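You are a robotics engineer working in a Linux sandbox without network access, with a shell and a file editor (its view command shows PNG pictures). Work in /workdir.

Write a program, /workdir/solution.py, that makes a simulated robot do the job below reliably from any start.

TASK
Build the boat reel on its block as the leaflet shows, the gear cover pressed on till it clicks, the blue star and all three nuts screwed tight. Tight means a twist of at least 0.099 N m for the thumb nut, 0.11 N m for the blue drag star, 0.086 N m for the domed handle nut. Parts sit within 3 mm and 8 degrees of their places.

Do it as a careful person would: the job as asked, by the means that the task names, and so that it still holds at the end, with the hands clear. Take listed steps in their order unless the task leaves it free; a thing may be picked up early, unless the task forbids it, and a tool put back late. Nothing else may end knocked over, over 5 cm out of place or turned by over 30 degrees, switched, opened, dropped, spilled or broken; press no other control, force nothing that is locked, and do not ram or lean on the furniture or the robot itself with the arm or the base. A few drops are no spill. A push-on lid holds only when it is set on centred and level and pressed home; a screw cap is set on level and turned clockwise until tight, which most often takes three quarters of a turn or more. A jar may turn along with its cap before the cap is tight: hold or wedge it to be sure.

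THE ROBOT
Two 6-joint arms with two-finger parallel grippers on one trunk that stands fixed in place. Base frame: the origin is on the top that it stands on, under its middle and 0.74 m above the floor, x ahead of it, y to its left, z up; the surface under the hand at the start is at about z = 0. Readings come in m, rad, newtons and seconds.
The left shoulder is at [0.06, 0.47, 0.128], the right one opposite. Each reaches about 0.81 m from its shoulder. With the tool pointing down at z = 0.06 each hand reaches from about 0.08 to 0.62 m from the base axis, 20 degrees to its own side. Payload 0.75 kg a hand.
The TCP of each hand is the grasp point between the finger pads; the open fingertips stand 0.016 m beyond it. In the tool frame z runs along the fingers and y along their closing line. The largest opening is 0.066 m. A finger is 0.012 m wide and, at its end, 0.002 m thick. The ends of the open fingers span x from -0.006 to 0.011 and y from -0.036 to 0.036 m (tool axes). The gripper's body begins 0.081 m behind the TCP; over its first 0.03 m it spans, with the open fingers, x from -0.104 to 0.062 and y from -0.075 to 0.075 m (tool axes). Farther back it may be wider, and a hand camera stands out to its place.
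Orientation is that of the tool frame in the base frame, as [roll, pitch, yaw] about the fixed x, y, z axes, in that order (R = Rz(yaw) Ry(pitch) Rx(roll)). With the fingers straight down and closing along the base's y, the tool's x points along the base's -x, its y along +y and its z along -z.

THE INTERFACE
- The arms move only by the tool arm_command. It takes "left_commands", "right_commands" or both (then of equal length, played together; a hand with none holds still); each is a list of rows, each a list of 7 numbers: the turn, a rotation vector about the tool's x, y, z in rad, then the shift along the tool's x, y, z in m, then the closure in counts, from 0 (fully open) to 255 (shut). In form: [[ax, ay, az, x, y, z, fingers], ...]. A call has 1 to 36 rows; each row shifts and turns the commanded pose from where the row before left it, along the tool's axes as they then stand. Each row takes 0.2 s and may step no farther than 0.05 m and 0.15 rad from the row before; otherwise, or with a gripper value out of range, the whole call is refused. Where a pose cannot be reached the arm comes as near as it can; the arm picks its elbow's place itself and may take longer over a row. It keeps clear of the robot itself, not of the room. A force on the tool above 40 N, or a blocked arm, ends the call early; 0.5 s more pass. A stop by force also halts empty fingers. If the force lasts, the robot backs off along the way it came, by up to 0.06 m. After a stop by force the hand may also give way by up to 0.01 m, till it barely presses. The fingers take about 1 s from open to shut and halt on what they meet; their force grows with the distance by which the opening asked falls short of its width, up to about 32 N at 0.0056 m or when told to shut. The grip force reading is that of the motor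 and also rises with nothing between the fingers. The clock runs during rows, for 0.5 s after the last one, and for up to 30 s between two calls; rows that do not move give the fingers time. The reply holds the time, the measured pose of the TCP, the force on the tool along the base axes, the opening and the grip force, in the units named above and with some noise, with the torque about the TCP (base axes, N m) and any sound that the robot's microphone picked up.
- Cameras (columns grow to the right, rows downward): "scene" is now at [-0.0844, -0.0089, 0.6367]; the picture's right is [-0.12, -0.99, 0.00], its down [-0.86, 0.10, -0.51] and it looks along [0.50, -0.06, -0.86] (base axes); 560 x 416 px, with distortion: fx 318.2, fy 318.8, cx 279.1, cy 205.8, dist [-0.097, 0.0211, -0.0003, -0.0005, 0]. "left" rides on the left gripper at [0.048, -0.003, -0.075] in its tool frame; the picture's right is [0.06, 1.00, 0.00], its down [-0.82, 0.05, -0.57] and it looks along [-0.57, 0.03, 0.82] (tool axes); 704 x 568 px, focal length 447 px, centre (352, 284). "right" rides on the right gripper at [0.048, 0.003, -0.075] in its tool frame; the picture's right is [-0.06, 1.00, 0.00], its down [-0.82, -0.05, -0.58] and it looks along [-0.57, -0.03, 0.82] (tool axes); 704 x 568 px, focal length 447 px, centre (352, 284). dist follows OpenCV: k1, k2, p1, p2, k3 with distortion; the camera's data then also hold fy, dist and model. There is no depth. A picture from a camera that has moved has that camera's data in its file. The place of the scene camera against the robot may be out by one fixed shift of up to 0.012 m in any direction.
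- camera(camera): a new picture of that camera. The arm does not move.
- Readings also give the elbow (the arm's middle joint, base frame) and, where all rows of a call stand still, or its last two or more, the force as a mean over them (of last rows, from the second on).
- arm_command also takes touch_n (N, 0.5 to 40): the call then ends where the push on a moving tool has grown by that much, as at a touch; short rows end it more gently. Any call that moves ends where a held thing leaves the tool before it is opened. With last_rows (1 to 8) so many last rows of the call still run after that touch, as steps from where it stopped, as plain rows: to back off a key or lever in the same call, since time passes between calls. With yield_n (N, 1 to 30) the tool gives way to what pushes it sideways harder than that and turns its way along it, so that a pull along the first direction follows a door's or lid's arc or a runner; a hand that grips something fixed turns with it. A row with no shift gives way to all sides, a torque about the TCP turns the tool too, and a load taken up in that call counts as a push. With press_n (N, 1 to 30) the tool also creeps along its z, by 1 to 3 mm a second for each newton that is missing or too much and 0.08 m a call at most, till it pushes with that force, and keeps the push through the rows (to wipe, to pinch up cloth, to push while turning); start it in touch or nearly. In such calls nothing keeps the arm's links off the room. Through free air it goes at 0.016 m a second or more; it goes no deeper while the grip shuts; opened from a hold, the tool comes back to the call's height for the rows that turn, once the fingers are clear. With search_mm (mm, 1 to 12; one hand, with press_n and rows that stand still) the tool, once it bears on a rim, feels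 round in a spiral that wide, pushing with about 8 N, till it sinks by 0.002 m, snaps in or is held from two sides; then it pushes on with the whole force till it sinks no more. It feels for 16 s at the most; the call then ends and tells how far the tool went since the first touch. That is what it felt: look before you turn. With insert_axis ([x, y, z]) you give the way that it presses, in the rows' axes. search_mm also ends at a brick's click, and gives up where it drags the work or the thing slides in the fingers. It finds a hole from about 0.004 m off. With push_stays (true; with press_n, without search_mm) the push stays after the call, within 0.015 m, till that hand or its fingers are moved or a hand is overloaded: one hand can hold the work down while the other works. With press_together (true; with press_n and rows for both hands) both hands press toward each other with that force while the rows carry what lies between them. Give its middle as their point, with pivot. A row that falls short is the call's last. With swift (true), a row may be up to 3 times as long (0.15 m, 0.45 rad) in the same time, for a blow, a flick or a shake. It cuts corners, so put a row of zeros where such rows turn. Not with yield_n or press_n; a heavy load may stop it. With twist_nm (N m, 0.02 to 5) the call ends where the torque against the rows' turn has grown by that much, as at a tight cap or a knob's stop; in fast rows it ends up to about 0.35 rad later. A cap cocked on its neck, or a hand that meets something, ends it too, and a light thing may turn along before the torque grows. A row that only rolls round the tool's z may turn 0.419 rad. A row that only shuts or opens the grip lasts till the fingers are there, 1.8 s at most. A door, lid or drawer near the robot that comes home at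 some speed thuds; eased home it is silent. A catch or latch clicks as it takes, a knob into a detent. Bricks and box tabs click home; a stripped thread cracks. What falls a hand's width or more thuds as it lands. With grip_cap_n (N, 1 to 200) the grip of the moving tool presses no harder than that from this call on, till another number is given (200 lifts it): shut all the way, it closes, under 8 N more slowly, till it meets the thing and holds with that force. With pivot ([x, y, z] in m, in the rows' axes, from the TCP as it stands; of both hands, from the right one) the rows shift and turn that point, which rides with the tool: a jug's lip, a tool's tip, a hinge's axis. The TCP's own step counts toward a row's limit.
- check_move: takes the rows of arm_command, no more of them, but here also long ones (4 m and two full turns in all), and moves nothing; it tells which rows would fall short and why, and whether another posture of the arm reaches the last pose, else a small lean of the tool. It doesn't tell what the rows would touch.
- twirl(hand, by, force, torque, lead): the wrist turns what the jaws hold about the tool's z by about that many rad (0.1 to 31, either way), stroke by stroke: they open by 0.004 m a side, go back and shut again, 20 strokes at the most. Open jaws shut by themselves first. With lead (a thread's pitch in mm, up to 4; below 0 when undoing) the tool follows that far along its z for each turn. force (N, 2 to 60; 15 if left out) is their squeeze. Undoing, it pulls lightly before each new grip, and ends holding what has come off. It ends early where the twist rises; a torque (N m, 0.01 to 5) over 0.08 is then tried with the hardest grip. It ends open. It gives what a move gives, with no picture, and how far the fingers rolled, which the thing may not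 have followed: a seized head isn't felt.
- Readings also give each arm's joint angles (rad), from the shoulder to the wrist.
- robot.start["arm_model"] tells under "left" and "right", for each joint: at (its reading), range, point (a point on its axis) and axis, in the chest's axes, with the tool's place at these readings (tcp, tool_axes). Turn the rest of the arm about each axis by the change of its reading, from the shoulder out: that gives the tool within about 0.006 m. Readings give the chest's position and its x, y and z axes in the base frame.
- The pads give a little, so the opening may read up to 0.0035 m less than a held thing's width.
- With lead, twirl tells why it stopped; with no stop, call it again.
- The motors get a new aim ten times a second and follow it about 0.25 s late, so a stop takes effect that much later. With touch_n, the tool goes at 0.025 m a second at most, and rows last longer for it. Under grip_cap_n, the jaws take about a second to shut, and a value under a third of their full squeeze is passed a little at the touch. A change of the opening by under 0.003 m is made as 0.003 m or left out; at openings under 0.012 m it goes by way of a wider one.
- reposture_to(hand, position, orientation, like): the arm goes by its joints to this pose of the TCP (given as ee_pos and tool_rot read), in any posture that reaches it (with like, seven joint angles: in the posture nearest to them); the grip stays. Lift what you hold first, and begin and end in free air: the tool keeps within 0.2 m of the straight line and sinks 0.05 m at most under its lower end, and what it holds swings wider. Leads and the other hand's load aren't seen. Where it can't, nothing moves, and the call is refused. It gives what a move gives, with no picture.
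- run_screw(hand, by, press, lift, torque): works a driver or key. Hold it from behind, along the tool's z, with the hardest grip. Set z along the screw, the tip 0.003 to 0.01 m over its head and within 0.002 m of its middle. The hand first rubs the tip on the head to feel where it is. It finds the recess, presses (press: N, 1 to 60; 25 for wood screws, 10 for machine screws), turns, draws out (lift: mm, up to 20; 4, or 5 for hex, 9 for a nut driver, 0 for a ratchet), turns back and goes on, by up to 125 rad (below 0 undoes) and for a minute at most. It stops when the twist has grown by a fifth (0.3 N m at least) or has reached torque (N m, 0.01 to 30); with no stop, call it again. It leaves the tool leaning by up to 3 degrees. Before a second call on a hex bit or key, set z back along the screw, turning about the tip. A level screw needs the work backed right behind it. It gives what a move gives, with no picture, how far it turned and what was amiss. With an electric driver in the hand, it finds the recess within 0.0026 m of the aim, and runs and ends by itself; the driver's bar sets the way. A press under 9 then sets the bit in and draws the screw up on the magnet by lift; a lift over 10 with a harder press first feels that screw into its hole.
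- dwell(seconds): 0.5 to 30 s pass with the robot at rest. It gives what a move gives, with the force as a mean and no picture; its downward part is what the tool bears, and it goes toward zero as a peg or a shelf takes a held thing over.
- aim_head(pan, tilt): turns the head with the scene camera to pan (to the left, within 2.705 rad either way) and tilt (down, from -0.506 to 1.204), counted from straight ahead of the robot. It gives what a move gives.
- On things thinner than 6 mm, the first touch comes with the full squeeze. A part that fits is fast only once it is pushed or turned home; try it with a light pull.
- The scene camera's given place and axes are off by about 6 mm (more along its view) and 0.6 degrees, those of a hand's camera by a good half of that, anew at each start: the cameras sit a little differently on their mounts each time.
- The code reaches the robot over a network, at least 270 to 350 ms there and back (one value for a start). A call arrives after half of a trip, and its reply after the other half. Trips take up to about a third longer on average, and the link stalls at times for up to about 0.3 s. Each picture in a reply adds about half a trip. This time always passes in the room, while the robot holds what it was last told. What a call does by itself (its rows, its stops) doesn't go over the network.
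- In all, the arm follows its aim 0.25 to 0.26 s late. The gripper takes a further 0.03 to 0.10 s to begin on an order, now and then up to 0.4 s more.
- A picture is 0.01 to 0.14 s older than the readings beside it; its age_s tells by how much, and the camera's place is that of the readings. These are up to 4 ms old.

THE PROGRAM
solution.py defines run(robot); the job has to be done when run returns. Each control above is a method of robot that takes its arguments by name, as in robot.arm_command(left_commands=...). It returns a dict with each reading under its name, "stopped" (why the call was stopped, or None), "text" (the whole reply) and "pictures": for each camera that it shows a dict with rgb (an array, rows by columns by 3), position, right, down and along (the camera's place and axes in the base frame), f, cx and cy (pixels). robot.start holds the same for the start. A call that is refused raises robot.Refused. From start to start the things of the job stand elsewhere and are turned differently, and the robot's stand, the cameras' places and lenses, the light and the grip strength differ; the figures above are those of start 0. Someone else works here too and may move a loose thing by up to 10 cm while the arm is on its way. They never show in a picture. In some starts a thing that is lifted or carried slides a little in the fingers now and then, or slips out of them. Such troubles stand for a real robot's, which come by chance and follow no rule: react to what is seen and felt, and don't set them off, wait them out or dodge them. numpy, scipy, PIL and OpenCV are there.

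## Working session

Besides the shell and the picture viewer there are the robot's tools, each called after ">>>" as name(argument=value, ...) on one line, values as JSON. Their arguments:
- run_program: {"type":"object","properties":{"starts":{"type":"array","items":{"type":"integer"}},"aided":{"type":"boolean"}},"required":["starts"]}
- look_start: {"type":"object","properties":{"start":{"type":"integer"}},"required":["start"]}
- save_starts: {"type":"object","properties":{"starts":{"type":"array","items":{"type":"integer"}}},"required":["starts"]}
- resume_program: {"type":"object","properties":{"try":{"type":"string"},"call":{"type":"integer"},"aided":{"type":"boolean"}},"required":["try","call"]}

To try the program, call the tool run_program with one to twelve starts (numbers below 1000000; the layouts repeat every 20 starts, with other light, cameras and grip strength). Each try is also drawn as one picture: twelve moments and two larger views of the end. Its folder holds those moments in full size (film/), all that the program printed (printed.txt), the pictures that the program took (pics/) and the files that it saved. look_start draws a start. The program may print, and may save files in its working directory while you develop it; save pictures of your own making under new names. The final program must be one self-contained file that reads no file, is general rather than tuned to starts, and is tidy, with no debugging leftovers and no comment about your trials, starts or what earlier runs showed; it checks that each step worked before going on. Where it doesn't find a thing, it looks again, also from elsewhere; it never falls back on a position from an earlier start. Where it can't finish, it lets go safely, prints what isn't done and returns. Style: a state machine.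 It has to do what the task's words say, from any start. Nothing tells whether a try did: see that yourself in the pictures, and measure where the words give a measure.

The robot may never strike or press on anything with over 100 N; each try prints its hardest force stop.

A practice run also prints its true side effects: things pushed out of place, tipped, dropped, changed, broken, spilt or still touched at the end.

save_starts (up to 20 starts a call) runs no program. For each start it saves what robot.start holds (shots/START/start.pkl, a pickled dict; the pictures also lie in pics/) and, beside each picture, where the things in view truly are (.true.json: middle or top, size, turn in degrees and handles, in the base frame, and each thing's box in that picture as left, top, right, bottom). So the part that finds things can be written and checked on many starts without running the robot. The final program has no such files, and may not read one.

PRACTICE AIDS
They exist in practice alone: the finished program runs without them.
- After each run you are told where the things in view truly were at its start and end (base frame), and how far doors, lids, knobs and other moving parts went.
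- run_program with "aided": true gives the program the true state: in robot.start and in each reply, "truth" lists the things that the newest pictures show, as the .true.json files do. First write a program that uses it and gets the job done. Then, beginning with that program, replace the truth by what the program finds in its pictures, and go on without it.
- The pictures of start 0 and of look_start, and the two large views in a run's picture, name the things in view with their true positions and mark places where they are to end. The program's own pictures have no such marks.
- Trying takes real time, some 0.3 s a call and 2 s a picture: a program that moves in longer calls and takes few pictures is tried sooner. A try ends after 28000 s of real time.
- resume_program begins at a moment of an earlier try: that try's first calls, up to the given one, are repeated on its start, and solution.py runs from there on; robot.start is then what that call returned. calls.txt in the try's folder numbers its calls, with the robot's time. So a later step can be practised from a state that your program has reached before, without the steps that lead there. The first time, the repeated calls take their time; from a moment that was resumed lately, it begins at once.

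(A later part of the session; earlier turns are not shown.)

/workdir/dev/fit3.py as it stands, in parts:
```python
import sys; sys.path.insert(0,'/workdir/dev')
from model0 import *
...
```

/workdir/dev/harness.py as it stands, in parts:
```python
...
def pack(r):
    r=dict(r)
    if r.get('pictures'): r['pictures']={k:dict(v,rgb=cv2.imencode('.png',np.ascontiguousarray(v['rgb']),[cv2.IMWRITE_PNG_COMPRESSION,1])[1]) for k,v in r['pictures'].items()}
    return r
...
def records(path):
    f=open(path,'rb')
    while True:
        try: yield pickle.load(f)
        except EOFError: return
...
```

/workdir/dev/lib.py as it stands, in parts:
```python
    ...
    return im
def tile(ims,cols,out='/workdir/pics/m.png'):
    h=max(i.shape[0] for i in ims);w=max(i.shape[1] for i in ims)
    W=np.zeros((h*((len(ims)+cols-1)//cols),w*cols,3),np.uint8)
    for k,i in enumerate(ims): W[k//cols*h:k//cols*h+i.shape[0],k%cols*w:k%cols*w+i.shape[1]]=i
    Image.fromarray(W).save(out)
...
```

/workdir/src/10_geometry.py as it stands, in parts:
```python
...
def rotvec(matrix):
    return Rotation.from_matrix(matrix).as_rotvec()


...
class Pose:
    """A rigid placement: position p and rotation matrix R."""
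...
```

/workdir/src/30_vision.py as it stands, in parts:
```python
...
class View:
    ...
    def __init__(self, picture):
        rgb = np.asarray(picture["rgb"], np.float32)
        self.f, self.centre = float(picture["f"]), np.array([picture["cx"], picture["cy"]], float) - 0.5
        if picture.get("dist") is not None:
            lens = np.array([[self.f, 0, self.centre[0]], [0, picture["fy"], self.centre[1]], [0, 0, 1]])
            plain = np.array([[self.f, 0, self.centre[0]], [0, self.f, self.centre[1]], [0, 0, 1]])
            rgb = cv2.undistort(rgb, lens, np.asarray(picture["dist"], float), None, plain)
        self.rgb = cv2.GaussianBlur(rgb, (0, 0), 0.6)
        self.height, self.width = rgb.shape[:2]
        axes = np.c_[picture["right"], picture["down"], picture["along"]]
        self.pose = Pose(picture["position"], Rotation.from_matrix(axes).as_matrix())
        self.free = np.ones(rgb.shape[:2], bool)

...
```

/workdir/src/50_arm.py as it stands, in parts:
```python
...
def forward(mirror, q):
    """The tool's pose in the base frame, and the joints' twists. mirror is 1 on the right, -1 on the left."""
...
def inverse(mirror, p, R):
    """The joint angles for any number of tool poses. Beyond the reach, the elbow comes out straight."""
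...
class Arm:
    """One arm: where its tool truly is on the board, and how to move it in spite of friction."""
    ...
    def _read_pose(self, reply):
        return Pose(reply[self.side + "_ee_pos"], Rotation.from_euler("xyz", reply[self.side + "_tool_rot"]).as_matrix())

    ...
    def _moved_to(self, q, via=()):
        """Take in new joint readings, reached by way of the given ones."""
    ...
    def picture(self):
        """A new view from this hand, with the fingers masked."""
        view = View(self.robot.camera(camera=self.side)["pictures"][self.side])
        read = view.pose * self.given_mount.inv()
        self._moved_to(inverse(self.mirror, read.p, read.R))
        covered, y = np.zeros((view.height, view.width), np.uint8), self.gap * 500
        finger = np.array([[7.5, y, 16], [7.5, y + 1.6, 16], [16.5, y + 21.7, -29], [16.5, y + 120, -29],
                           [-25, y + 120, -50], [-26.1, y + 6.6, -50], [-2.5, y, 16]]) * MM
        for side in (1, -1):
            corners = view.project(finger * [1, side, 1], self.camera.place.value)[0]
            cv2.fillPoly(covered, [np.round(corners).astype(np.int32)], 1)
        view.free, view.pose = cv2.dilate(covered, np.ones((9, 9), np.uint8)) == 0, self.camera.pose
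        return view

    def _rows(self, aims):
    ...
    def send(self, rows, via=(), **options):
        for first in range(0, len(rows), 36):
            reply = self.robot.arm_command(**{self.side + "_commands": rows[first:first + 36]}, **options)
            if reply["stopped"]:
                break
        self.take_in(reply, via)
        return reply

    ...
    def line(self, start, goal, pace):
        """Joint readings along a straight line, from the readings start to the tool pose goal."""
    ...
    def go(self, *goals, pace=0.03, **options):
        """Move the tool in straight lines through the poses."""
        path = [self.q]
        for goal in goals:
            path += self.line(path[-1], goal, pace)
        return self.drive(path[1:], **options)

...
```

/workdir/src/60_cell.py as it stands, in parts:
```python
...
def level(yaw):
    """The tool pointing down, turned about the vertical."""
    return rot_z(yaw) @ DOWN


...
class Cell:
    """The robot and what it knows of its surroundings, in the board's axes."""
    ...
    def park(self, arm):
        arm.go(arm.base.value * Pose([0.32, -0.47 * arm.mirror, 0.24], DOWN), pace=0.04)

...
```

```bash
cd /workdir; cat runs/008_start2/log.txt | cut -c1-230
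```

```text
board [ 0.3 -0.   0. ] 0.00783423034136188
head [(0.9467178675192052, 200.0), (0.8674816714479985, 472.0), (0.8581209792738939, 161.0)]
[(0.921987530844359, 102.0), (0.6383141769531222, 225.0), (0.9581453252092537, 54.0)]
dict_values([(0.9208960143965128, 81.0), (0.8370064002276523, 369.0), (0.0, 0.0)])
dict_values([(0.9145329683754445, 55.0), (0.8507248803494644, 425.0), (0.0, 0.0)])
dict_values([(0.9240012917321438, 33.0), (0.8575954506960224, 266.0), (0.7985696921292776, 67.0)])
dict_values([(0.8982055270863648, 41.0), (0.7140366336785229, 360.0), (0.861688293378729, 82.0)])
dict_values([(0.9223586045208052, 34.0), (0.8290178466971091, 306.0), (0.84723566483628, 106.0)])
left offsets [-1.26  0.32  0.15  1.52  2.21 -1.15] mount [-2.94 -1.09  6.84  0.05 -0.17 -0.43]
0 0.11 [ 4.71  2.35 -3.23] [-4.22 -0.94 -1.74] [4.66 1.24 2.52] creep [ 0.45 -1.29 -0.13] seen [ 1.3   0.98  0.04  0.11 -0.14  0.09] 0.81 bias [ 4.61 -4.95  3.72 10.43 -7.89  4.56]
1 0.09 [-7.7  -3.6  -4.04] [ 5.26  3.52 -3.  ] [-4.44 -5.58  4.48] creep [-0.24 -1.37  0.29] seen [-0.59 -0.24 -0.24 -0.14  0.23 -0.03] 0.88 bias [ -5.15 -11.71   9.94   2.35  -2.61  -9.89]
2 0.10 [ 7.92  4.3  -1.92] [-6.98 -1.54  0.75] [6.4  1.06 1.17] creep [-0.06 -1.33  0.12] seen [ 0.12  0.09  0.    0.04 -0.07  0.02] 0.87 bias [  3.27 -10.68   4.34  11.47   0.76   2.12]
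3 0.11 [-2.32  1.03  2.04] [-2.4  -2.24  1.91] [0.43 1.56 1.64] creep [-0.41 -1.55  0.02] seen [-0.42  0.02  0.11 -0.05  0.09  0.  ] 0.84 bias [  1.76 -10.68   3.14  -0.01  -5.24   4.95]
4 0.09 [0.46 0.13 1.08] [-1.79 -0.46  2.07] [2.26 0.72 0.35] creep [-1.76 -1.43 -0.13] seen [ 1.08 -0.24 -0.2  -0.01 -0.16  0.08] 0.84 bias [  1.76 -10.96  -1.59   0.94   0.21   4.61]
5 0.09 [-2.36 -0.83  3.66] [1.07 0.5  1.54] [-0.35  0.19  1.18] creep [-1.   -1.76  0.48] seen [ 0.35  0.23  0.06  0.06 -0.06  0.  ] 0.83 bias [-4.05 -8.2   1.26 12.18 -3.95  3.09]
6 0.10 [0.24 1.65 0.39] [-1.23  0.45  1.06] [ 0.67  0.03 -1.99] creep [-1.1  -1.46 -0.12] seen [ 0.19 -0.1   0.07 -0.   -0.   -0.01] 0.83 bias [ 1.74 -3.08 -4.54 -0.36  0.34  1.03]
7 0.12 [ 3.28  0.78 -2.17] [-7.34 -0.51 -1.89] [5.87 0.5  0.09] creep [-0.96 -1.57  0.36] seen [ 0.25  0.12 -0.1  -0.01 -0.02  0.01] 0.86 bias [ 0.65 -6.92 -3.74 11.06 -0.3  -0.18]
8 0.09 [ 7.    1.49 -0.57] [-7.42 -2.36 -1.06] [ 6.97  1.51 -2.45] creep [ 0.14 -1.25  0.04] seen [-0.43  0.04  0.18 -0.01  0.04 -0.01] 0.84 bias [  0.6  -11.54   1.94  12.93  -1.5    0.5 ]
9 0.09 [-6.67 -2.21 -2.08] [7.51 0.96 3.46] [-7.55 -1.8  -2.91] creep [-0.2  -1.32  0.26] seen [-0.15  0.14 -0.08  0.    0.02 -0.02] 0.86 bias [ -5.24 -13.88   4.22   0.72   1.26  -6.63]
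10 0.11 [7.84 4.4  0.51] [-6.42 -2.65  1.59] [6.66 3.18 1.49] creep [-0.08 -1.34 -0.01] seen [ 0.04  0.07  0.05  0.02 -0.04  0.03] 0.83 bias [  5.33 -12.74   4.17   8.72  -2.36   3.04]
11 0.09 [-8.09 -2.17  0.17] [6.42 2.14 0.92] [-5.93 -1.83 -2.21] creep [-0.58 -1.52  0.34] seen [ 0.04  0.25 -0.17 -0.02  0.05 -0.01] 0.89 bias [ -3.13 -12.5   -1.93   1.58   0.79  -5.43]
12 0.11 [-4.94 -2.19  2.51] [4.93 2.62 1.76] [-6.72 -2.06  2.93] creep [-0.17 -0.02  0.03] seen [-0.29 -1.32  0.11  0.02  0.01 -0.08] 0.88 bias [ -3.77 -11.42   1.55   0.01   2.49  -7.52]
13 0.10 [ 1.72  1.53 -1.24] [0.85 0.75 0.7 ] [-1.54  1.15  1.19] creep [ 0.27  0.12 -0.03] seen [-0.04 -0.44  0.43  0.   -0.06  0.01] 0.87 bias [-5.25 -9.23 -2.1  11.42 -0.82 -8.42]
14 0.11 [1.69 0.39 3.31] [-1.07 -0.09  1.49] [-0.12 -0.37 -0.35] creep [0.16 0.25 0.09] seen [-0.33 -0.35  0.01  0.02  0.02  0.03] 0.89 bias [-0.19 -3.61 -1.78 -0.29 -1.29 -0.35]
15 0.11 [ 2.92  2.75 -0.46] [-6.21 -2.68  1.47] [ 6.5   1.83 -1.11] creep [-0.04  0.08  0.06] seen [ 0.02 -0.08  0.09  0.05 -0.06  0.04] 0.90 bias [ 1.49 -1.23 -5.99  8.36  2.27 -0.61]
offsets [-1.35  0.34  0.21  1.61  2.08 -1.2 ] backlash [-0.01  0.01 -0.01 -0.02  0.01 -0.  ] sag [-0.12 -0.11] [-288.17    4.65   -0.17]
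[(0.974763589621879, 79.0), (0.713967480404597, 152.0), (0.8387050723969176, 124.0)]
dict_values([(0.9201840148566656, 77.0), (0.8827099854477156, 370.0), (0.8836857370657293, 149.0)])
dict_values([(0.9710283060880015, 52.0), (0.8905344841801995, 431.0), (0.0, 0.0)])
dict_values([(0.9809286199643071, 32.0), (0.9289686839532166, 336.0), (0.9255053357662987, 9.0)])
dict_values([(0.9316133086357095, 42.0), (0.7922913481062599, 378.0), (0.6432407472039862, 120.0)])
dict_values([(0.8937755521017954, 44.0), (0.8761514542182869, 424.0), (0.6054749804875666, 34.0)])
right offsets [ 2.61  0.21  1.05 -7.85 -1.02  2.29] mount [-1.47 -0.17 -6.6   0.28  0.03 -0.02]
0 0.19 [ 1.15 -0.9  -3.27] [-2.16  0.62 -1.89] [2.57 1.11 2.24] creep [-0.19  0.57  0.2 ] seen [-0.29 -0.09  0.09  0.06 -0.05  0.07] 0.92 bias [ 2.21 -4.32  8.21  0.08 -1.35 -3.71]
1 0.18 [-2.   -0.74 -0.91] [ 1.01  0.57 -0.66] [-1.11 -0.14 -2.04] creep [-0.32  0.33  0.07] seen [ 0.65 -0.78 -0.29 -0.13 -0.13  0.02] 0.93 bias [-3.9  -7.82  8.35 11.32 -5.45 -4.62]
2 0.18 [ 0.78 -0.69 -4.07] [-0.76  0.4   0.56] [-0.31 -0.59  0.52] creep [-0.14  0.29 -0.05] seen [0.1  0.02 0.37 0.05 0.02 0.03] 0.93 bias [ -0.88 -10.86   5.61   4.67  -4.69  -4.62]
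3 0.18 [-0.55 -0.57  1.94] [1.16 0.6  2.06] [-1.44 -0.82 -1.57] creep [-0.05  0.34  0.21] seen [ 0.06 -0.48 -0.39 -0.11 -0.01  0.08] 0.92 bias [-4.42 -6.23  2.88 12.21 -4.11 -6.66]
4 0.17 [ 6.07 -2.11  2.46] [-5.96  1.61 -1.75] [ 7.18 -0.76  2.59] creep [-0.12  0.51 -0.01] seen [ 0.39 -0.34  0.43 -0.   -0.06 -0.06] 0.93 bias [ 1.68 -7.96  6.27 10.93 -2.56 -4.78]
5 0.20 [-3.37 -0.03 -3.83] [ 3.26 -0.68  3.  ] [-6.74  2.46 -1.49] creep [-0.5   0.52 -0.1 ] seen [-0.04  0.07  0.    0.04  0.05 -0.03] 0.92 bias [-6.   -7.4  -1.55  4.11  2.98 -1.38]
6 0.19 [ 6.   -3.14  3.21] [-5.8   2.   -0.49] [ 6.9  -1.99  1.8 ] creep [-0.24  0.25  0.02] seen [ 0.19 -0.16  0.12 -0.03 -0.06 -0.03] 0.92 bias [ 3.16 -5.9   5.04 10.57 -5.13 -1.61]
7 0.16 [-9.5   4.6   1.17] [ 6.85 -3.38 -2.68] [-6.08  1.3  -2.45] creep [-0.31  0.38  0.17] seen [-0.08 -0.   -0.16  0.01  0.03 -0.01] 0.94 bias [-6.47 -5.9   8.07  1.91 -7.65 -7.41]
8 0.19 [-6.34  0.18 -2.73] [ 8.05 -0.7   3.51] [-7.79  0.72 -4.27] creep [-1.65 -0.45 -0.11] seen [ 1.05  0.41 -0.57 -0.   -0.13 -0.01] 0.84 bias [-3.94 -4.04  0.22 -0.74  2.93 -2.51]
9 0.19 [ 4.85 -3.84 -4.02] [-5.58  4.68  3.  ] [ 7.33 -2.99  0.41] creep [-1.65 -0.82  0.12] seen [ 0.51  0.36  0.13 -0.04  0.02  0.02] 0.91 bias [ 2.48 -7.48  4.6   9.64  3.14  2.25]
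10 0.16 [-6.62  3.37 -0.34] [ 6.8  -4.94 -0.1 ] [-5.9   3.08 -0.15] creep [-1.63 -0.45  0.06] seen [ 0.3   0.11 -0.11 -0.01  0.03 -0.11] 0.91 bias [-3.13 -9.75  7.07  3.58 -3.59  1.17]
11 0.18 [ 5.59 -1.45 -3.38] [-7.08  2.41 -0.91] [ 5.88 -2.08  2.35] creep [-1.3  -0.71  0.4 ] seen [ 0.32  0.23 -0.07 -0.05 -0.01 -0.  ] 0.88 bias [  0.14 -14.23  11.12  12.75  -3.67   3.94]
12 0.18 [ 4.81 -3.59  1.74] [-7.18  4.51  1.79] [ 5.22 -4.76 -2.17] creep [ 0.07 -0.27 -0.18] seen [-0.33 -0.18  0.12 -0.06 -0.01  0.08] 0.94 bias [ 1.64 -5.33 -5.12 11.48  1.8   3.66]
13 0.18 [-5.5   3.54  3.27] [ 6.56 -1.86 -2.34] [-8.17  1.23 -2.41] creep [0.03 0.4  0.23] seen [-0.24  0.03  0.03  0.07 -0.01  0.  ] 0.92 bias [ -4.45 -10.58   1.98  -1.57  -3.87  -1.61]
14 0.17 [ 6.93 -1.64  4.14] [-6.2   1.77 -2.03] [ 6.1  -2.51  1.33] creep [-0.46  0.32  0.09] seen [ 0.12 -0.21  0.03 -0.03 -0.02  0.02] 0.94 bias [ 0.74 -9.35  1.94 11.29 -2.28 -1.61]
15 0.17 [-5.6   0.86  3.29] [7.5  0.04 0.76] [-6.67  0.6  -4.7 ] creep [-0.    0.27  0.2 ] seen [-0.23 -0.01 -0.05  0.01  0.02  0.06] 0.92 bias [ -2.89 -10.32   2.05   2.29  -2.76   3.8 ]
offsets [ 2.56  0.32  0.92 -7.8  -0.87  2.12] backlash [ 0.   -0.02 -0.   -0.01  0.01 -0.05] sag [-0.01  0.99] [-288.92    5.04   -0.8 ]
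```

```bash
cd /workdir; cat > /tmp/t.py <<'EOF'
import sys; sys.path.insert(0,'/workdir/dev')
from lib import *
from harness import *
L=list(records('runs/008_start2/rec.pkl'))
def tp(r,h): return Pose(r[h+'_ee_pos'],Rotation.from_euler('xyz',r[h+'_tool_rot']).as_matrix())
def cp(p): return Pose(p['position'],Rotation.from_matrix(np.c_[p['right'],p['down'],p['along']]).as_matrix())
for h,m in (('left',-1),('right',1)):
    r=L[0][2]; M0=tp(r,h).inv()*cp(r['pictures'][h]); print(h,M0.p*1e3, r['pictures'][h]['position'].tolist())
    for n,kw,rr in L[1:]:
        if n=='arm_command': r=rr
        if n=='camera' and kw['camera']==h:
            M=tp(r,h).inv()*cp(rr['pictures'][h]); T=tp(r,h)
            print('  ',M.p*1e3,rotvec(M.R@M0.R.T)*1e3,'yaw %.2f'%Pose(R=T.R@DOWN).yaw)
import matplotlib; matplotlib.use('Agg'); import matplotlib.pyplot as plt
fig,ax=plt.subplots(6,2,figsize=(17,11))
for c,(h,m) in enumerate((('left',-1),('right',1))):
    A=tp(L[0][2],h); Q=[];C=[]
    for n,kw,r in L[1:]:
        if n=='arm_command' and h+'_commands' in kw:
            for row in kw[h+'_commands']: A=A*Pose(row[3:6],rot(row[:3]))
            T=tp(r,h); Q.append(inverse(m,T.p,T.R)); C.append(inverse(m,A.p,A.R))
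    Q=np.array(Q);C=np.array(C); E=C-Q; D=np.diff(Q,axis=0,prepend=Q[:1])
    for j in range(6):
        ax[j,c].scatter(np.clip(D[:,j],-.03,.03)*1e3,E[:,j]*1e3,c=np.arange(len(Q)),s=14); ax[j,c].grid()
plt.tight_layout(); plt.savefig('pics/m.png',dpi=75)
EOF
python /tmp/t.py
```

```text
left [ 48.8   -3.29 -74.01] [0.271, 0.1459, 0.3079]
   [ 47.83  -3.72 -74.28] [ 0.7  -1.31 -0.9 ] yaw -1.20
   [ 47.7   -3.66 -74.38] [ 0.59 -1.44 -0.99] yaw -1.20
   [ 47.77  -3.76 -74.27] [ 0.96 -1.38 -0.89] yaw -1.18
   [ 47.1   -3.03 -74.01] [ 1.79 -1.78 -0.92] yaw -2.39
   [ 48.52  -3.26 -74.15] [ 0.53 -0.4  -0.41] yaw 0.01
   [ 47.15  -3.26 -74.26] [ 1.82 -0.33 -0.41] yaw -1.98
   [ 47.61  -3.71 -73.86] [ 0.58 -1.47 -1.04] yaw -1.40
   [ 47.32  -3.62 -73.97] [ 0.35 -0.15  0.27] yaw -1.44
   [ 47.63  -3.61 -74.36] [ 1.5  -2.08 -0.11] yaw -1.43
   [ 47.56  -3.67 -74.12] [ 1.57 -1.08 -0.37] yaw -1.44
   [ 47.46  -3.75 -73.91] [ 1.88 -1.41 -1.56] yaw -1.43
   [ 46.88  -3.14 -73.79] [ 1.41 -1.85 -0.56] yaw -2.48
   [ 46.91  -2.51 -74.4 ] [ 0.37 -1.25  0.03] yaw -2.49
   [ 47.07  -2.79 -73.75] [ 1.75 -1.6  -0.98] yaw -2.48
   [ 47.    -2.54 -74.33] [ 2.3  -1.32 -0.12] yaw -2.48
   [ 47.65  -3.13 -73.94] [ 2.27 -1.56  1.23] yaw -1.55
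   [ 47.59  -3.36 -74.2 ] [ 2.9 -0.9 -0.7] yaw -1.54
   [ 47.53  -3.43 -73.94] [ 2.2  -1.59 -0.32] yaw -1.54
   [ 47.27  -3.83 -74.34] [ 2.15  0.19 -1.45] yaw -1.55
   [ 48.99  -3.17 -74.03] [ 1.59 -0.5  -0.78] yaw 0.27
   [ 48.56  -3.41 -74.02] [-0.49 -0.95 -0.55] yaw 0.28
   [ 48.51  -3.23 -74.12] [-0.59  0.79 -1.84] yaw 0.27
   [ 48.8   -3.32 -74.08] [-0.78  0.21 -0.62] yaw 0.28
right [ 48.58   2.28 -74.25] [0.2753, -0.1376, 0.3081]
   [ 48.69   3.17 -74.47] [ 0.63 -1.82 -1.36] yaw 1.21
   [ 48.69   3.17 -74.47] [ 0.72 -1.87 -1.33] yaw 1.21
   [ 48.4    3.18 -73.84] [-1.98 -1.89 -0.31] yaw 1.17
   [ 47.73   3.67 -74.22] [ 0.67 -3.13 -0.94] yaw 2.38
   [ 48.54   2.48 -73.89] [-0.09 -1.82 -0.78] yaw -0.02
   [ 48.36   3.65 -74.04] [ 0.84 -2.63 -1.76] yaw 1.95
   [ 48.85   3.55 -74.11] [-0.7  -3.3   0.32] yaw 1.33
   [ 48.66   2.7  -74.26] [-1.   -1.06 -0.63] yaw 0.19
   [ 48.99   2.56 -74.31] [-0.82 -1.94 -1.  ] yaw 0.21
   [ 48.65   2.64 -74.03] [ 0.22 -0.27 -0.6 ] yaw 0.19
   [ 48.6    2.66 -74.48] [-0.75 -0.99  0.66] yaw 0.22
   [ 48.6    2.78 -74.05] [-0.45 -2.06 -1.16] yaw 0.54
   [ 48.75   2.85 -74.03] [-0.66 -0.55 -1.24] yaw 0.55
   [ 48.75   2.63 -74.16] [-0.07 -1.14 -0.08] yaw 0.54
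   [ 48.76   2.67 -74.3 ] [-0.79 -1.55 -0.71] yaw 0.55
   [ 47.56   3.44 -74.03] [ 0.03 -3.24 -0.16] yaw 2.62
   [ 47.6    3.76 -74.11] [-0.1  -3.33  0.18] yaw 2.62
   [ 47.55   3.51 -74.2 ] [ 0.55 -2.91  0.13] yaw 2.62
   [ 47.82   3.48 -74.47] [ 0.32 -2.63 -1.43] yaw 2.61
   [ 48.59   2.19 -74.02] [ 3.31 -0.47 -0.72] yaw 0.15
   [ 48.49   2.7  -74.37] [ 0.45 -0.09 -0.1 ] yaw 0.15
   [ 49.09   2.63 -74.18] [ 0.47 -1.2  -1.16] yaw 0.15
   [ 48.56   2.52 -74.38] [ 0.06 -0.26 -0.63] yaw 0.17Traceback (most recent call last):
  File "/tmp/t.py", line 14, in <module>
    import matplotlib; matplotlib.use('Agg'); import matplotlib.pyplot as plt
    ^^^^^^^^^^^^^^^^^
ModuleNotFoundError: No module named 'matplotlib'
```

View /workdir/pics/m.png

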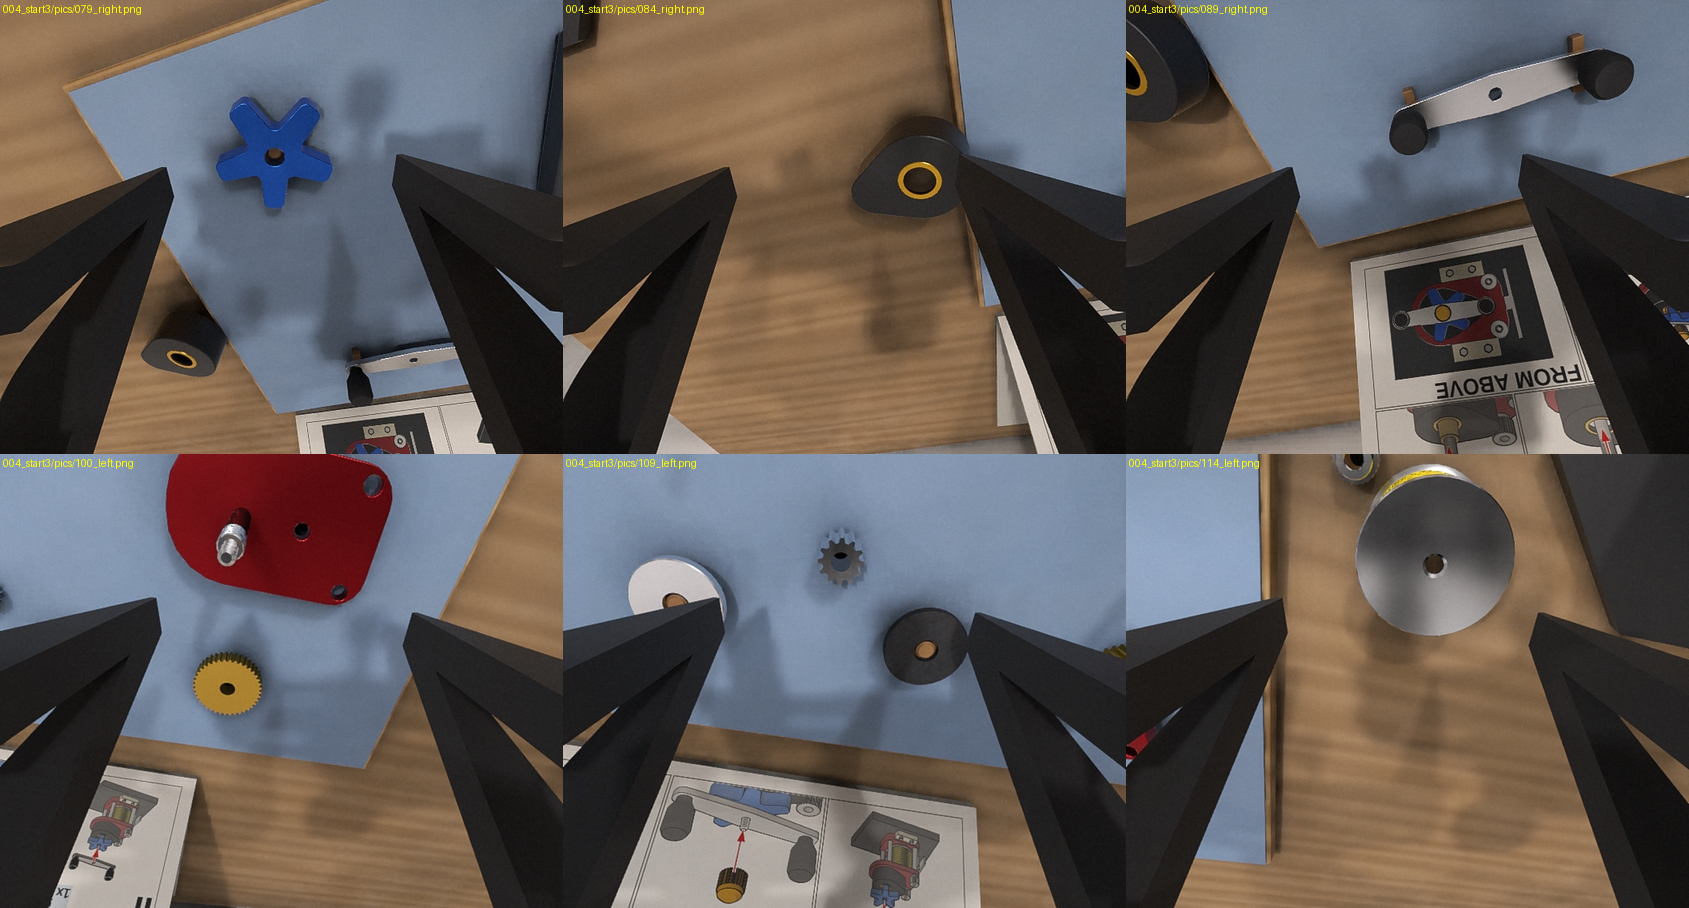

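```bash
cd /workdir; cat >> dev/lib.py <<'EOF'
def plot(series,title='',w=560,h=260,lines=False):
    """series: list of (x,y[,colour])"""
    im=np.full((h,w,3),255,np.uint8); X=np.concatenate([s[0] for s in series]);Y=np.concatenate([s[1] for s in series])
    x0,x1,y0,y1=X.min(),X.max()+1e-9,Y.min(),Y.max()+1e-9
    fx=lambda x:int(40+(x-x0)/(x1-x0)*(w-50)); fy=lambda y:int(h-18-(y-y0)/(y1-y0)*(h-30))
    def ticks(a,b):
        s=10**np.floor(np.log10((b-a)/3)); s*=[1,2,5,10][np.searchsorted([1.5,3,7],(b-a)/5/s)]; return np.arange(np.ceil(a/s)*s,b,s)
    for t in ticks(x0,x1): cv2.line(im,(fx(t),0),(fx(t),h-16),(220,)*3); cv2.putText(im,'%g'%round(t,6),(fx(t)-8,h-4),0,.35,(0,0,0))
    for t in ticks(y0,y1): cv2.line(im,(36,fy(t)),(w,fy(t)),(220,)*3); cv2.putText(im,'%g'%round(t,6),(2,fy(t)+3),0,.35,(0,0,0))
    for k,s in enumerate(series):
        c=[(200,0,0),(0,0,220),(0,150,0),(200,120,0),(150,0,150),(0,150,150)][k%6]; P=[(fx(a),fy(b)) for a,b in zip(s[0],s[1])]
        for p in P: cv2.circle(im,p,2,c,-1)
        if lines: cv2.polylines(im,[np.array(P)],False,c,1,cv2.LINE_AA)
    cv2.putText(im,title,(44,12),0,.45,(0,0,0)); return im
EOF
cat > /tmp/t.py <<'EOF'
import sys; sys.path.insert(0,'/workdir/dev')
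from lib import *
from harness import *
L=list(records('runs/008_start2/rec.pkl'))
def tp(r,h): return Pose(r[h+'_ee_pos'],Rotation.from_euler('xyz',r[h+'_tool_rot']).as_matrix())
S=[[] for j in range(6)]
for c,(h,m) in enumerate((('left',-1),('right',1))):
    A=tp(L[0][2],h); Q=[];C=[]
    for n,kw,r in L[1:]:
        if n=='arm_command' and h+'_commands' in kw:
            for row in kw[h+'_commands']: A=A*Pose(row[3:6],rot(row[:3]))
            T=tp(r,h); Q.append(inverse(m,T.p,T.R)); C.append(inverse(m,A.p,A.R))
    Q=np.array(Q);C=np.array(C); E=C-Q; D=np.diff(Q,axis=0,prepend=Q[:1])
    for j in range(6): S[j].append((np.clip(D[:,j],-.03,.03)*1e3,E[:,j]*1e3))
    if h=='right':
        for k in range(28,40): print(k,'dcmd',(C[k]-C[k-1])*1e3,'dq',D[k]*1e3,'e',E[k]*1e3)
tile([plot(S[j],'joint %d: e vs dq'%j) for j in range(6)],3)
EOF
python /tmp/t.py
```

```text
28 dcmd [ 19.21   1.59  20.85  29.48 -17.59 -21.24] dq [ 19.89   0.91  10.9   17.75 -14.04 -15.46] e [-1.75  5.94  7.36 13.11 -6.75 -6.6 ]
29 dcmd [-18.29  -0.07 -18.43 -29.59  11.84  18.49] dq [-20.66   1.42 -10.03 -17.88   6.26   5.78] e [ 0.62  4.44 -1.04  1.4  -1.17  6.12]
30 dcmd [ 49.96 -23.93  -4.28  30.72   8.83  32.07] dq [ 58.15   0.3  -12.06  21.9   13.62  42.02] e [ -7.57 -19.79   6.75  10.22  -5.96  -3.83]
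31 dcmd [-23.64  -0.12  22.93 -32.02 -14.04 -23.12] dq [-27.03  -1.21  15.23 -25.6   -8.02 -19.31] e [ -4.18 -18.7   14.45   3.8  -11.99  -7.64]
32 dcmd [ 19.07  -0.2  -19.46  32.92  11.35  19.44] dq [17.59 -0.69  0.03 26.98  0.72 13.37] e [ -2.69 -18.21  -5.04   9.74  -1.36  -1.56]
33 dcmd [  -43.27    39.05   -36.48   -33.72     8.56 -2115.09] dq [  -41.94    13.     -39.94   -28.08     8.75 -2112.76] e [-4.02  7.84 -1.58  4.11 -1.55 -3.9 ]
34 dcmd [ 17.74   5.55  42.89  33.35 -23.59  21.13] dq [ 14.75   7.11  35.02  28.52 -19.23  16.95] e [-1.03  6.28  6.29  8.94 -5.91  0.28]
35 dcmd [-16.42 -10.32 -21.87 -33.81  -0.74 -18.9 ] dq [-16.06   0.32 -21.39 -30.11   1.75 -13.9 ] e [-1.39 -4.36  5.81  5.24 -8.4  -4.72]
36 dcmd [ 18.64 -10.97  24.95  34.45   0.05  19.  ] dq [17.6  -0.44 26.7  34.09 -7.8  10.19] e [ -0.35 -14.88   4.06   5.59  -0.56   4.09]
37 dcmd [-20.26 -40.64  30.93 -34.42  14.06 -19.46] dq [-17.75 -37.04  34.26 -30.35   5.27 -11.75] e [ -2.86 -18.48   0.74   1.53   8.23  -3.61]
38 dcmd [ 16.66  -2.53 -21.41  33.    -5.09  17.76] dq [ 17.6   -2.74 -19.47  22.51   2.13  15.35] e [ -3.8  -18.28  -1.21  12.03   1.01  -1.21]
39 dcmd [-19.44  -0.58  24.05 -29.85  -4.83 -21.13] dq [-23.59  -0.28   9.66 -18.4    0.08 -20.01] e [  0.35 -18.57  13.18   0.57  -3.9   -2.32]
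```

View /workdir/pics/m.png

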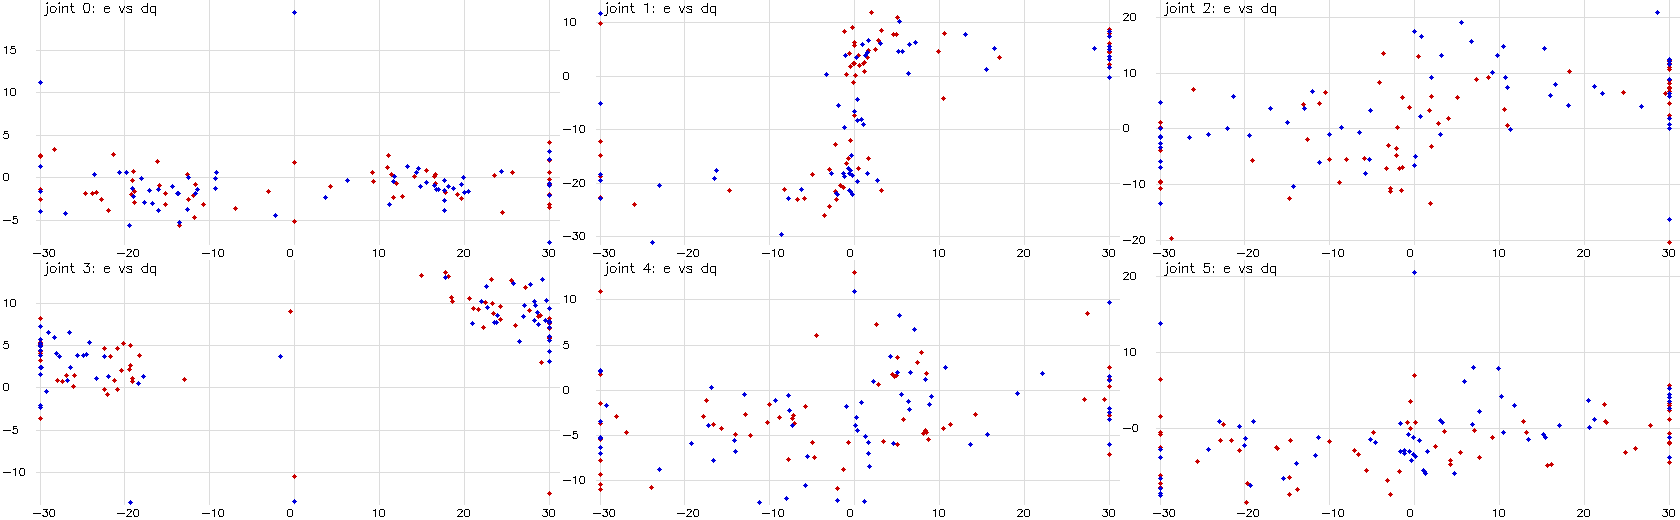

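```bash
cd /workdir; python - <<'EOF'
p='/workdir/src/50_arm.py'; s=open(p).read()
s=s.replace('''        read = view.pose * self.given_mount.inv()
        self._moved_to(inverse(self.mirror, read.p, read.R))
''','')
open(p,'w').write(s)
EOF
cat > dev/x1.py <<'EOF'
def explore(robot):
    cell=Cell(robot); b=cell.belief
    arms={s:Arm(robot,s,b,Pose()) for s in ('left','right')}
    for a in arms.values(): cell.park(a)
    log=[]
    for a in arms.values():
        a.friction*=0
        a.go(Pose([0.23,-0.03*a.mirror,0.22],level(a.mirror*1.2)),free=False)
        a.go(Pose([0.23,-0.03*a.mirror,0.16],level(a.mirror*1.2)),free=False)
        c=inverse(a.mirror,a.aim.p,a.aim.R)
        def ramp(d,n,tag):
            nonlocal c
            aims=[forward(a.mirror,c+d*(k+1)/n)[0] for k in range(n)]; c=c+d
            r=a.send(a._rows(aims)); log.append((a.side,tag,n,c.copy(),a.q.copy(),np.delete(r[a.side+'_joint angles'],2),r['t']))
        mask=np.array([1,0,0,1,1,1.]) if a.side=='left' else np.array([0,1.5,0,1,1,1.])
        for n in (1,3,6,12):
            for s in (1,-1,1,-1):
                ramp(mask*s*0.016,n,'big')
                ramp(mask*s*0.002,min(n,3),'small'); ramp(mask*s*0.002,min(n,3),'small'); ramp(mask*0,1,'rest')
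        mask=np.array([0,1.5,0,0,0,0]) if a.side=='left' else np.array([0,0,1.,0,0,0])
        for n in (1,3,6,12):
            for s in (1,-1):
                ramp(mask*s*0.024,n,'big')
                ramp(mask*s*0.002,min(n,3),'small'); ramp(mask*s*0.002,min(n,3),'small'); ramp(mask*0,1,'rest')
        a.go(Pose([0.23,-0.03*a.mirror,0.22],level(a.mirror*1.2)),free=False)
        cell.park(a)
    pickle.dump(log,open('id.pkl','wb'))
EOF
```

```text
(no output)
```

>>> run_program(starts=[2])

```text
start 2: the program ran to its end; ended at 298 s after 202 calls; force stops 0; side effects: none; picture: runs/009_start2/film.png
truly, at the start (base frame, m): spool with yellow line middle [0.113, 0.278, 0.026], turned -108.0 degrees; side plate middle [0.29, 0.178, 0.053], turned -90.0 degrees; steel pinion middle [0.356, -0.069, 0.021], turned -148.0 degrees; brass main gear middle [0.38, 0.17, 0.019], turned -90.0 degrees; black drag disc middle [0.375, 0.085, 0.023], turned -90.0 degrees; steel drag disc middle [0.375, 0.0, 0.023], turned -90.0 degrees; brass spacer sleeve middle [0.303, -0.262, 0.022], turned -141.0 degrees; crank handle middle [0.37, -0.15, 0.034], turned -90.0 degrees; thumb nut middle [0.234, 0.274, 0.022], turned -179.0 degrees; thumb nut middle [0.423, 0.152, 0.022], turned -40.0 degrees; black gear cover middle [0.213, -0.305, 0.011], turned 161.0 degrees; blue drag star middle [0.19, -0.196, 0.026], turned -90.0 degrees; domed handle nut middle [0.122, -0.196, 0.007], turned 45.0 degrees; boat reel frame middle [0.23, -0.008, 0.061], turned -90.0 degrees; boat reel board middle [0.29, 0.0, 0.013], turned -90.0 degrees; boat reel leaflet middle [0.572, 0.016, 0.133], turned -89.0 degrees
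truly, at the end (base frame, m): spool with yellow line middle [0.113, 0.278, 0.026], turned -108.0 degrees; side plate middle [0.29, 0.178, 0.053], turned -90.0 degrees; steel pinion middle [0.356, -0.069, 0.021], turned -148.0 degrees; brass main gear middle [0.38, 0.17, 0.019], turned -90.0 degrees; black drag disc middle [0.375, 0.085, 0.023], turned -90.0 degrees; steel drag disc middle [0.375, 0.0, 0.023], turned -90.0 degrees; brass spacer sleeve middle [0.303, -0.262, 0.022], turned -141.0 degrees; crank handle middle [0.37, -0.15, 0.034], turned -90.0 degrees; thumb nut middle [0.234, 0.274, 0.022], turned -179.0 degrees; thumb nut middle [0.423, 0.152, 0.022], turned -40.0 degrees; black gear cover middle [0.213, -0.305, 0.011], turned 161.0 degrees; blue drag star middle [0.19, -0.196, 0.026], turned -90.0 degrees; domed handle nut middle [0.122, -0.196, 0.007], turned 45.0 degrees
```

```bash
cd /workdir; cat > /tmp/t.py <<'EOF'
import sys; sys.path.insert(0,'/workdir/dev')
from lib import *
log=pickle.load(open(sorted(glob.glob('runs/*/id.pkl'))[-1],'rb'))
ims=[]
for h,js in (('left',(0,1,3,4)),('right',(1,2,3,4))):
    l=[x for x in log if x[0]==h]; C=np.array([x[3] for x in l]);Q=np.array([x[4] for x in l]);J=np.array([x[5] for x in l]); k=np.arange(len(l))
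    for j in js:
        o=np.mean(C[:,j]); ims.append(plot([(k,(C[:,j]-o)*1e3),(k,(Q[:,j]-o)*1e3),(k,(J[:,j]-o)*1e3)],h+' joint %d'%j,w=850,h=260,lines=True))
tile(ims,2)
EOF
python /tmp/t.py
```

```text
(no output)
```

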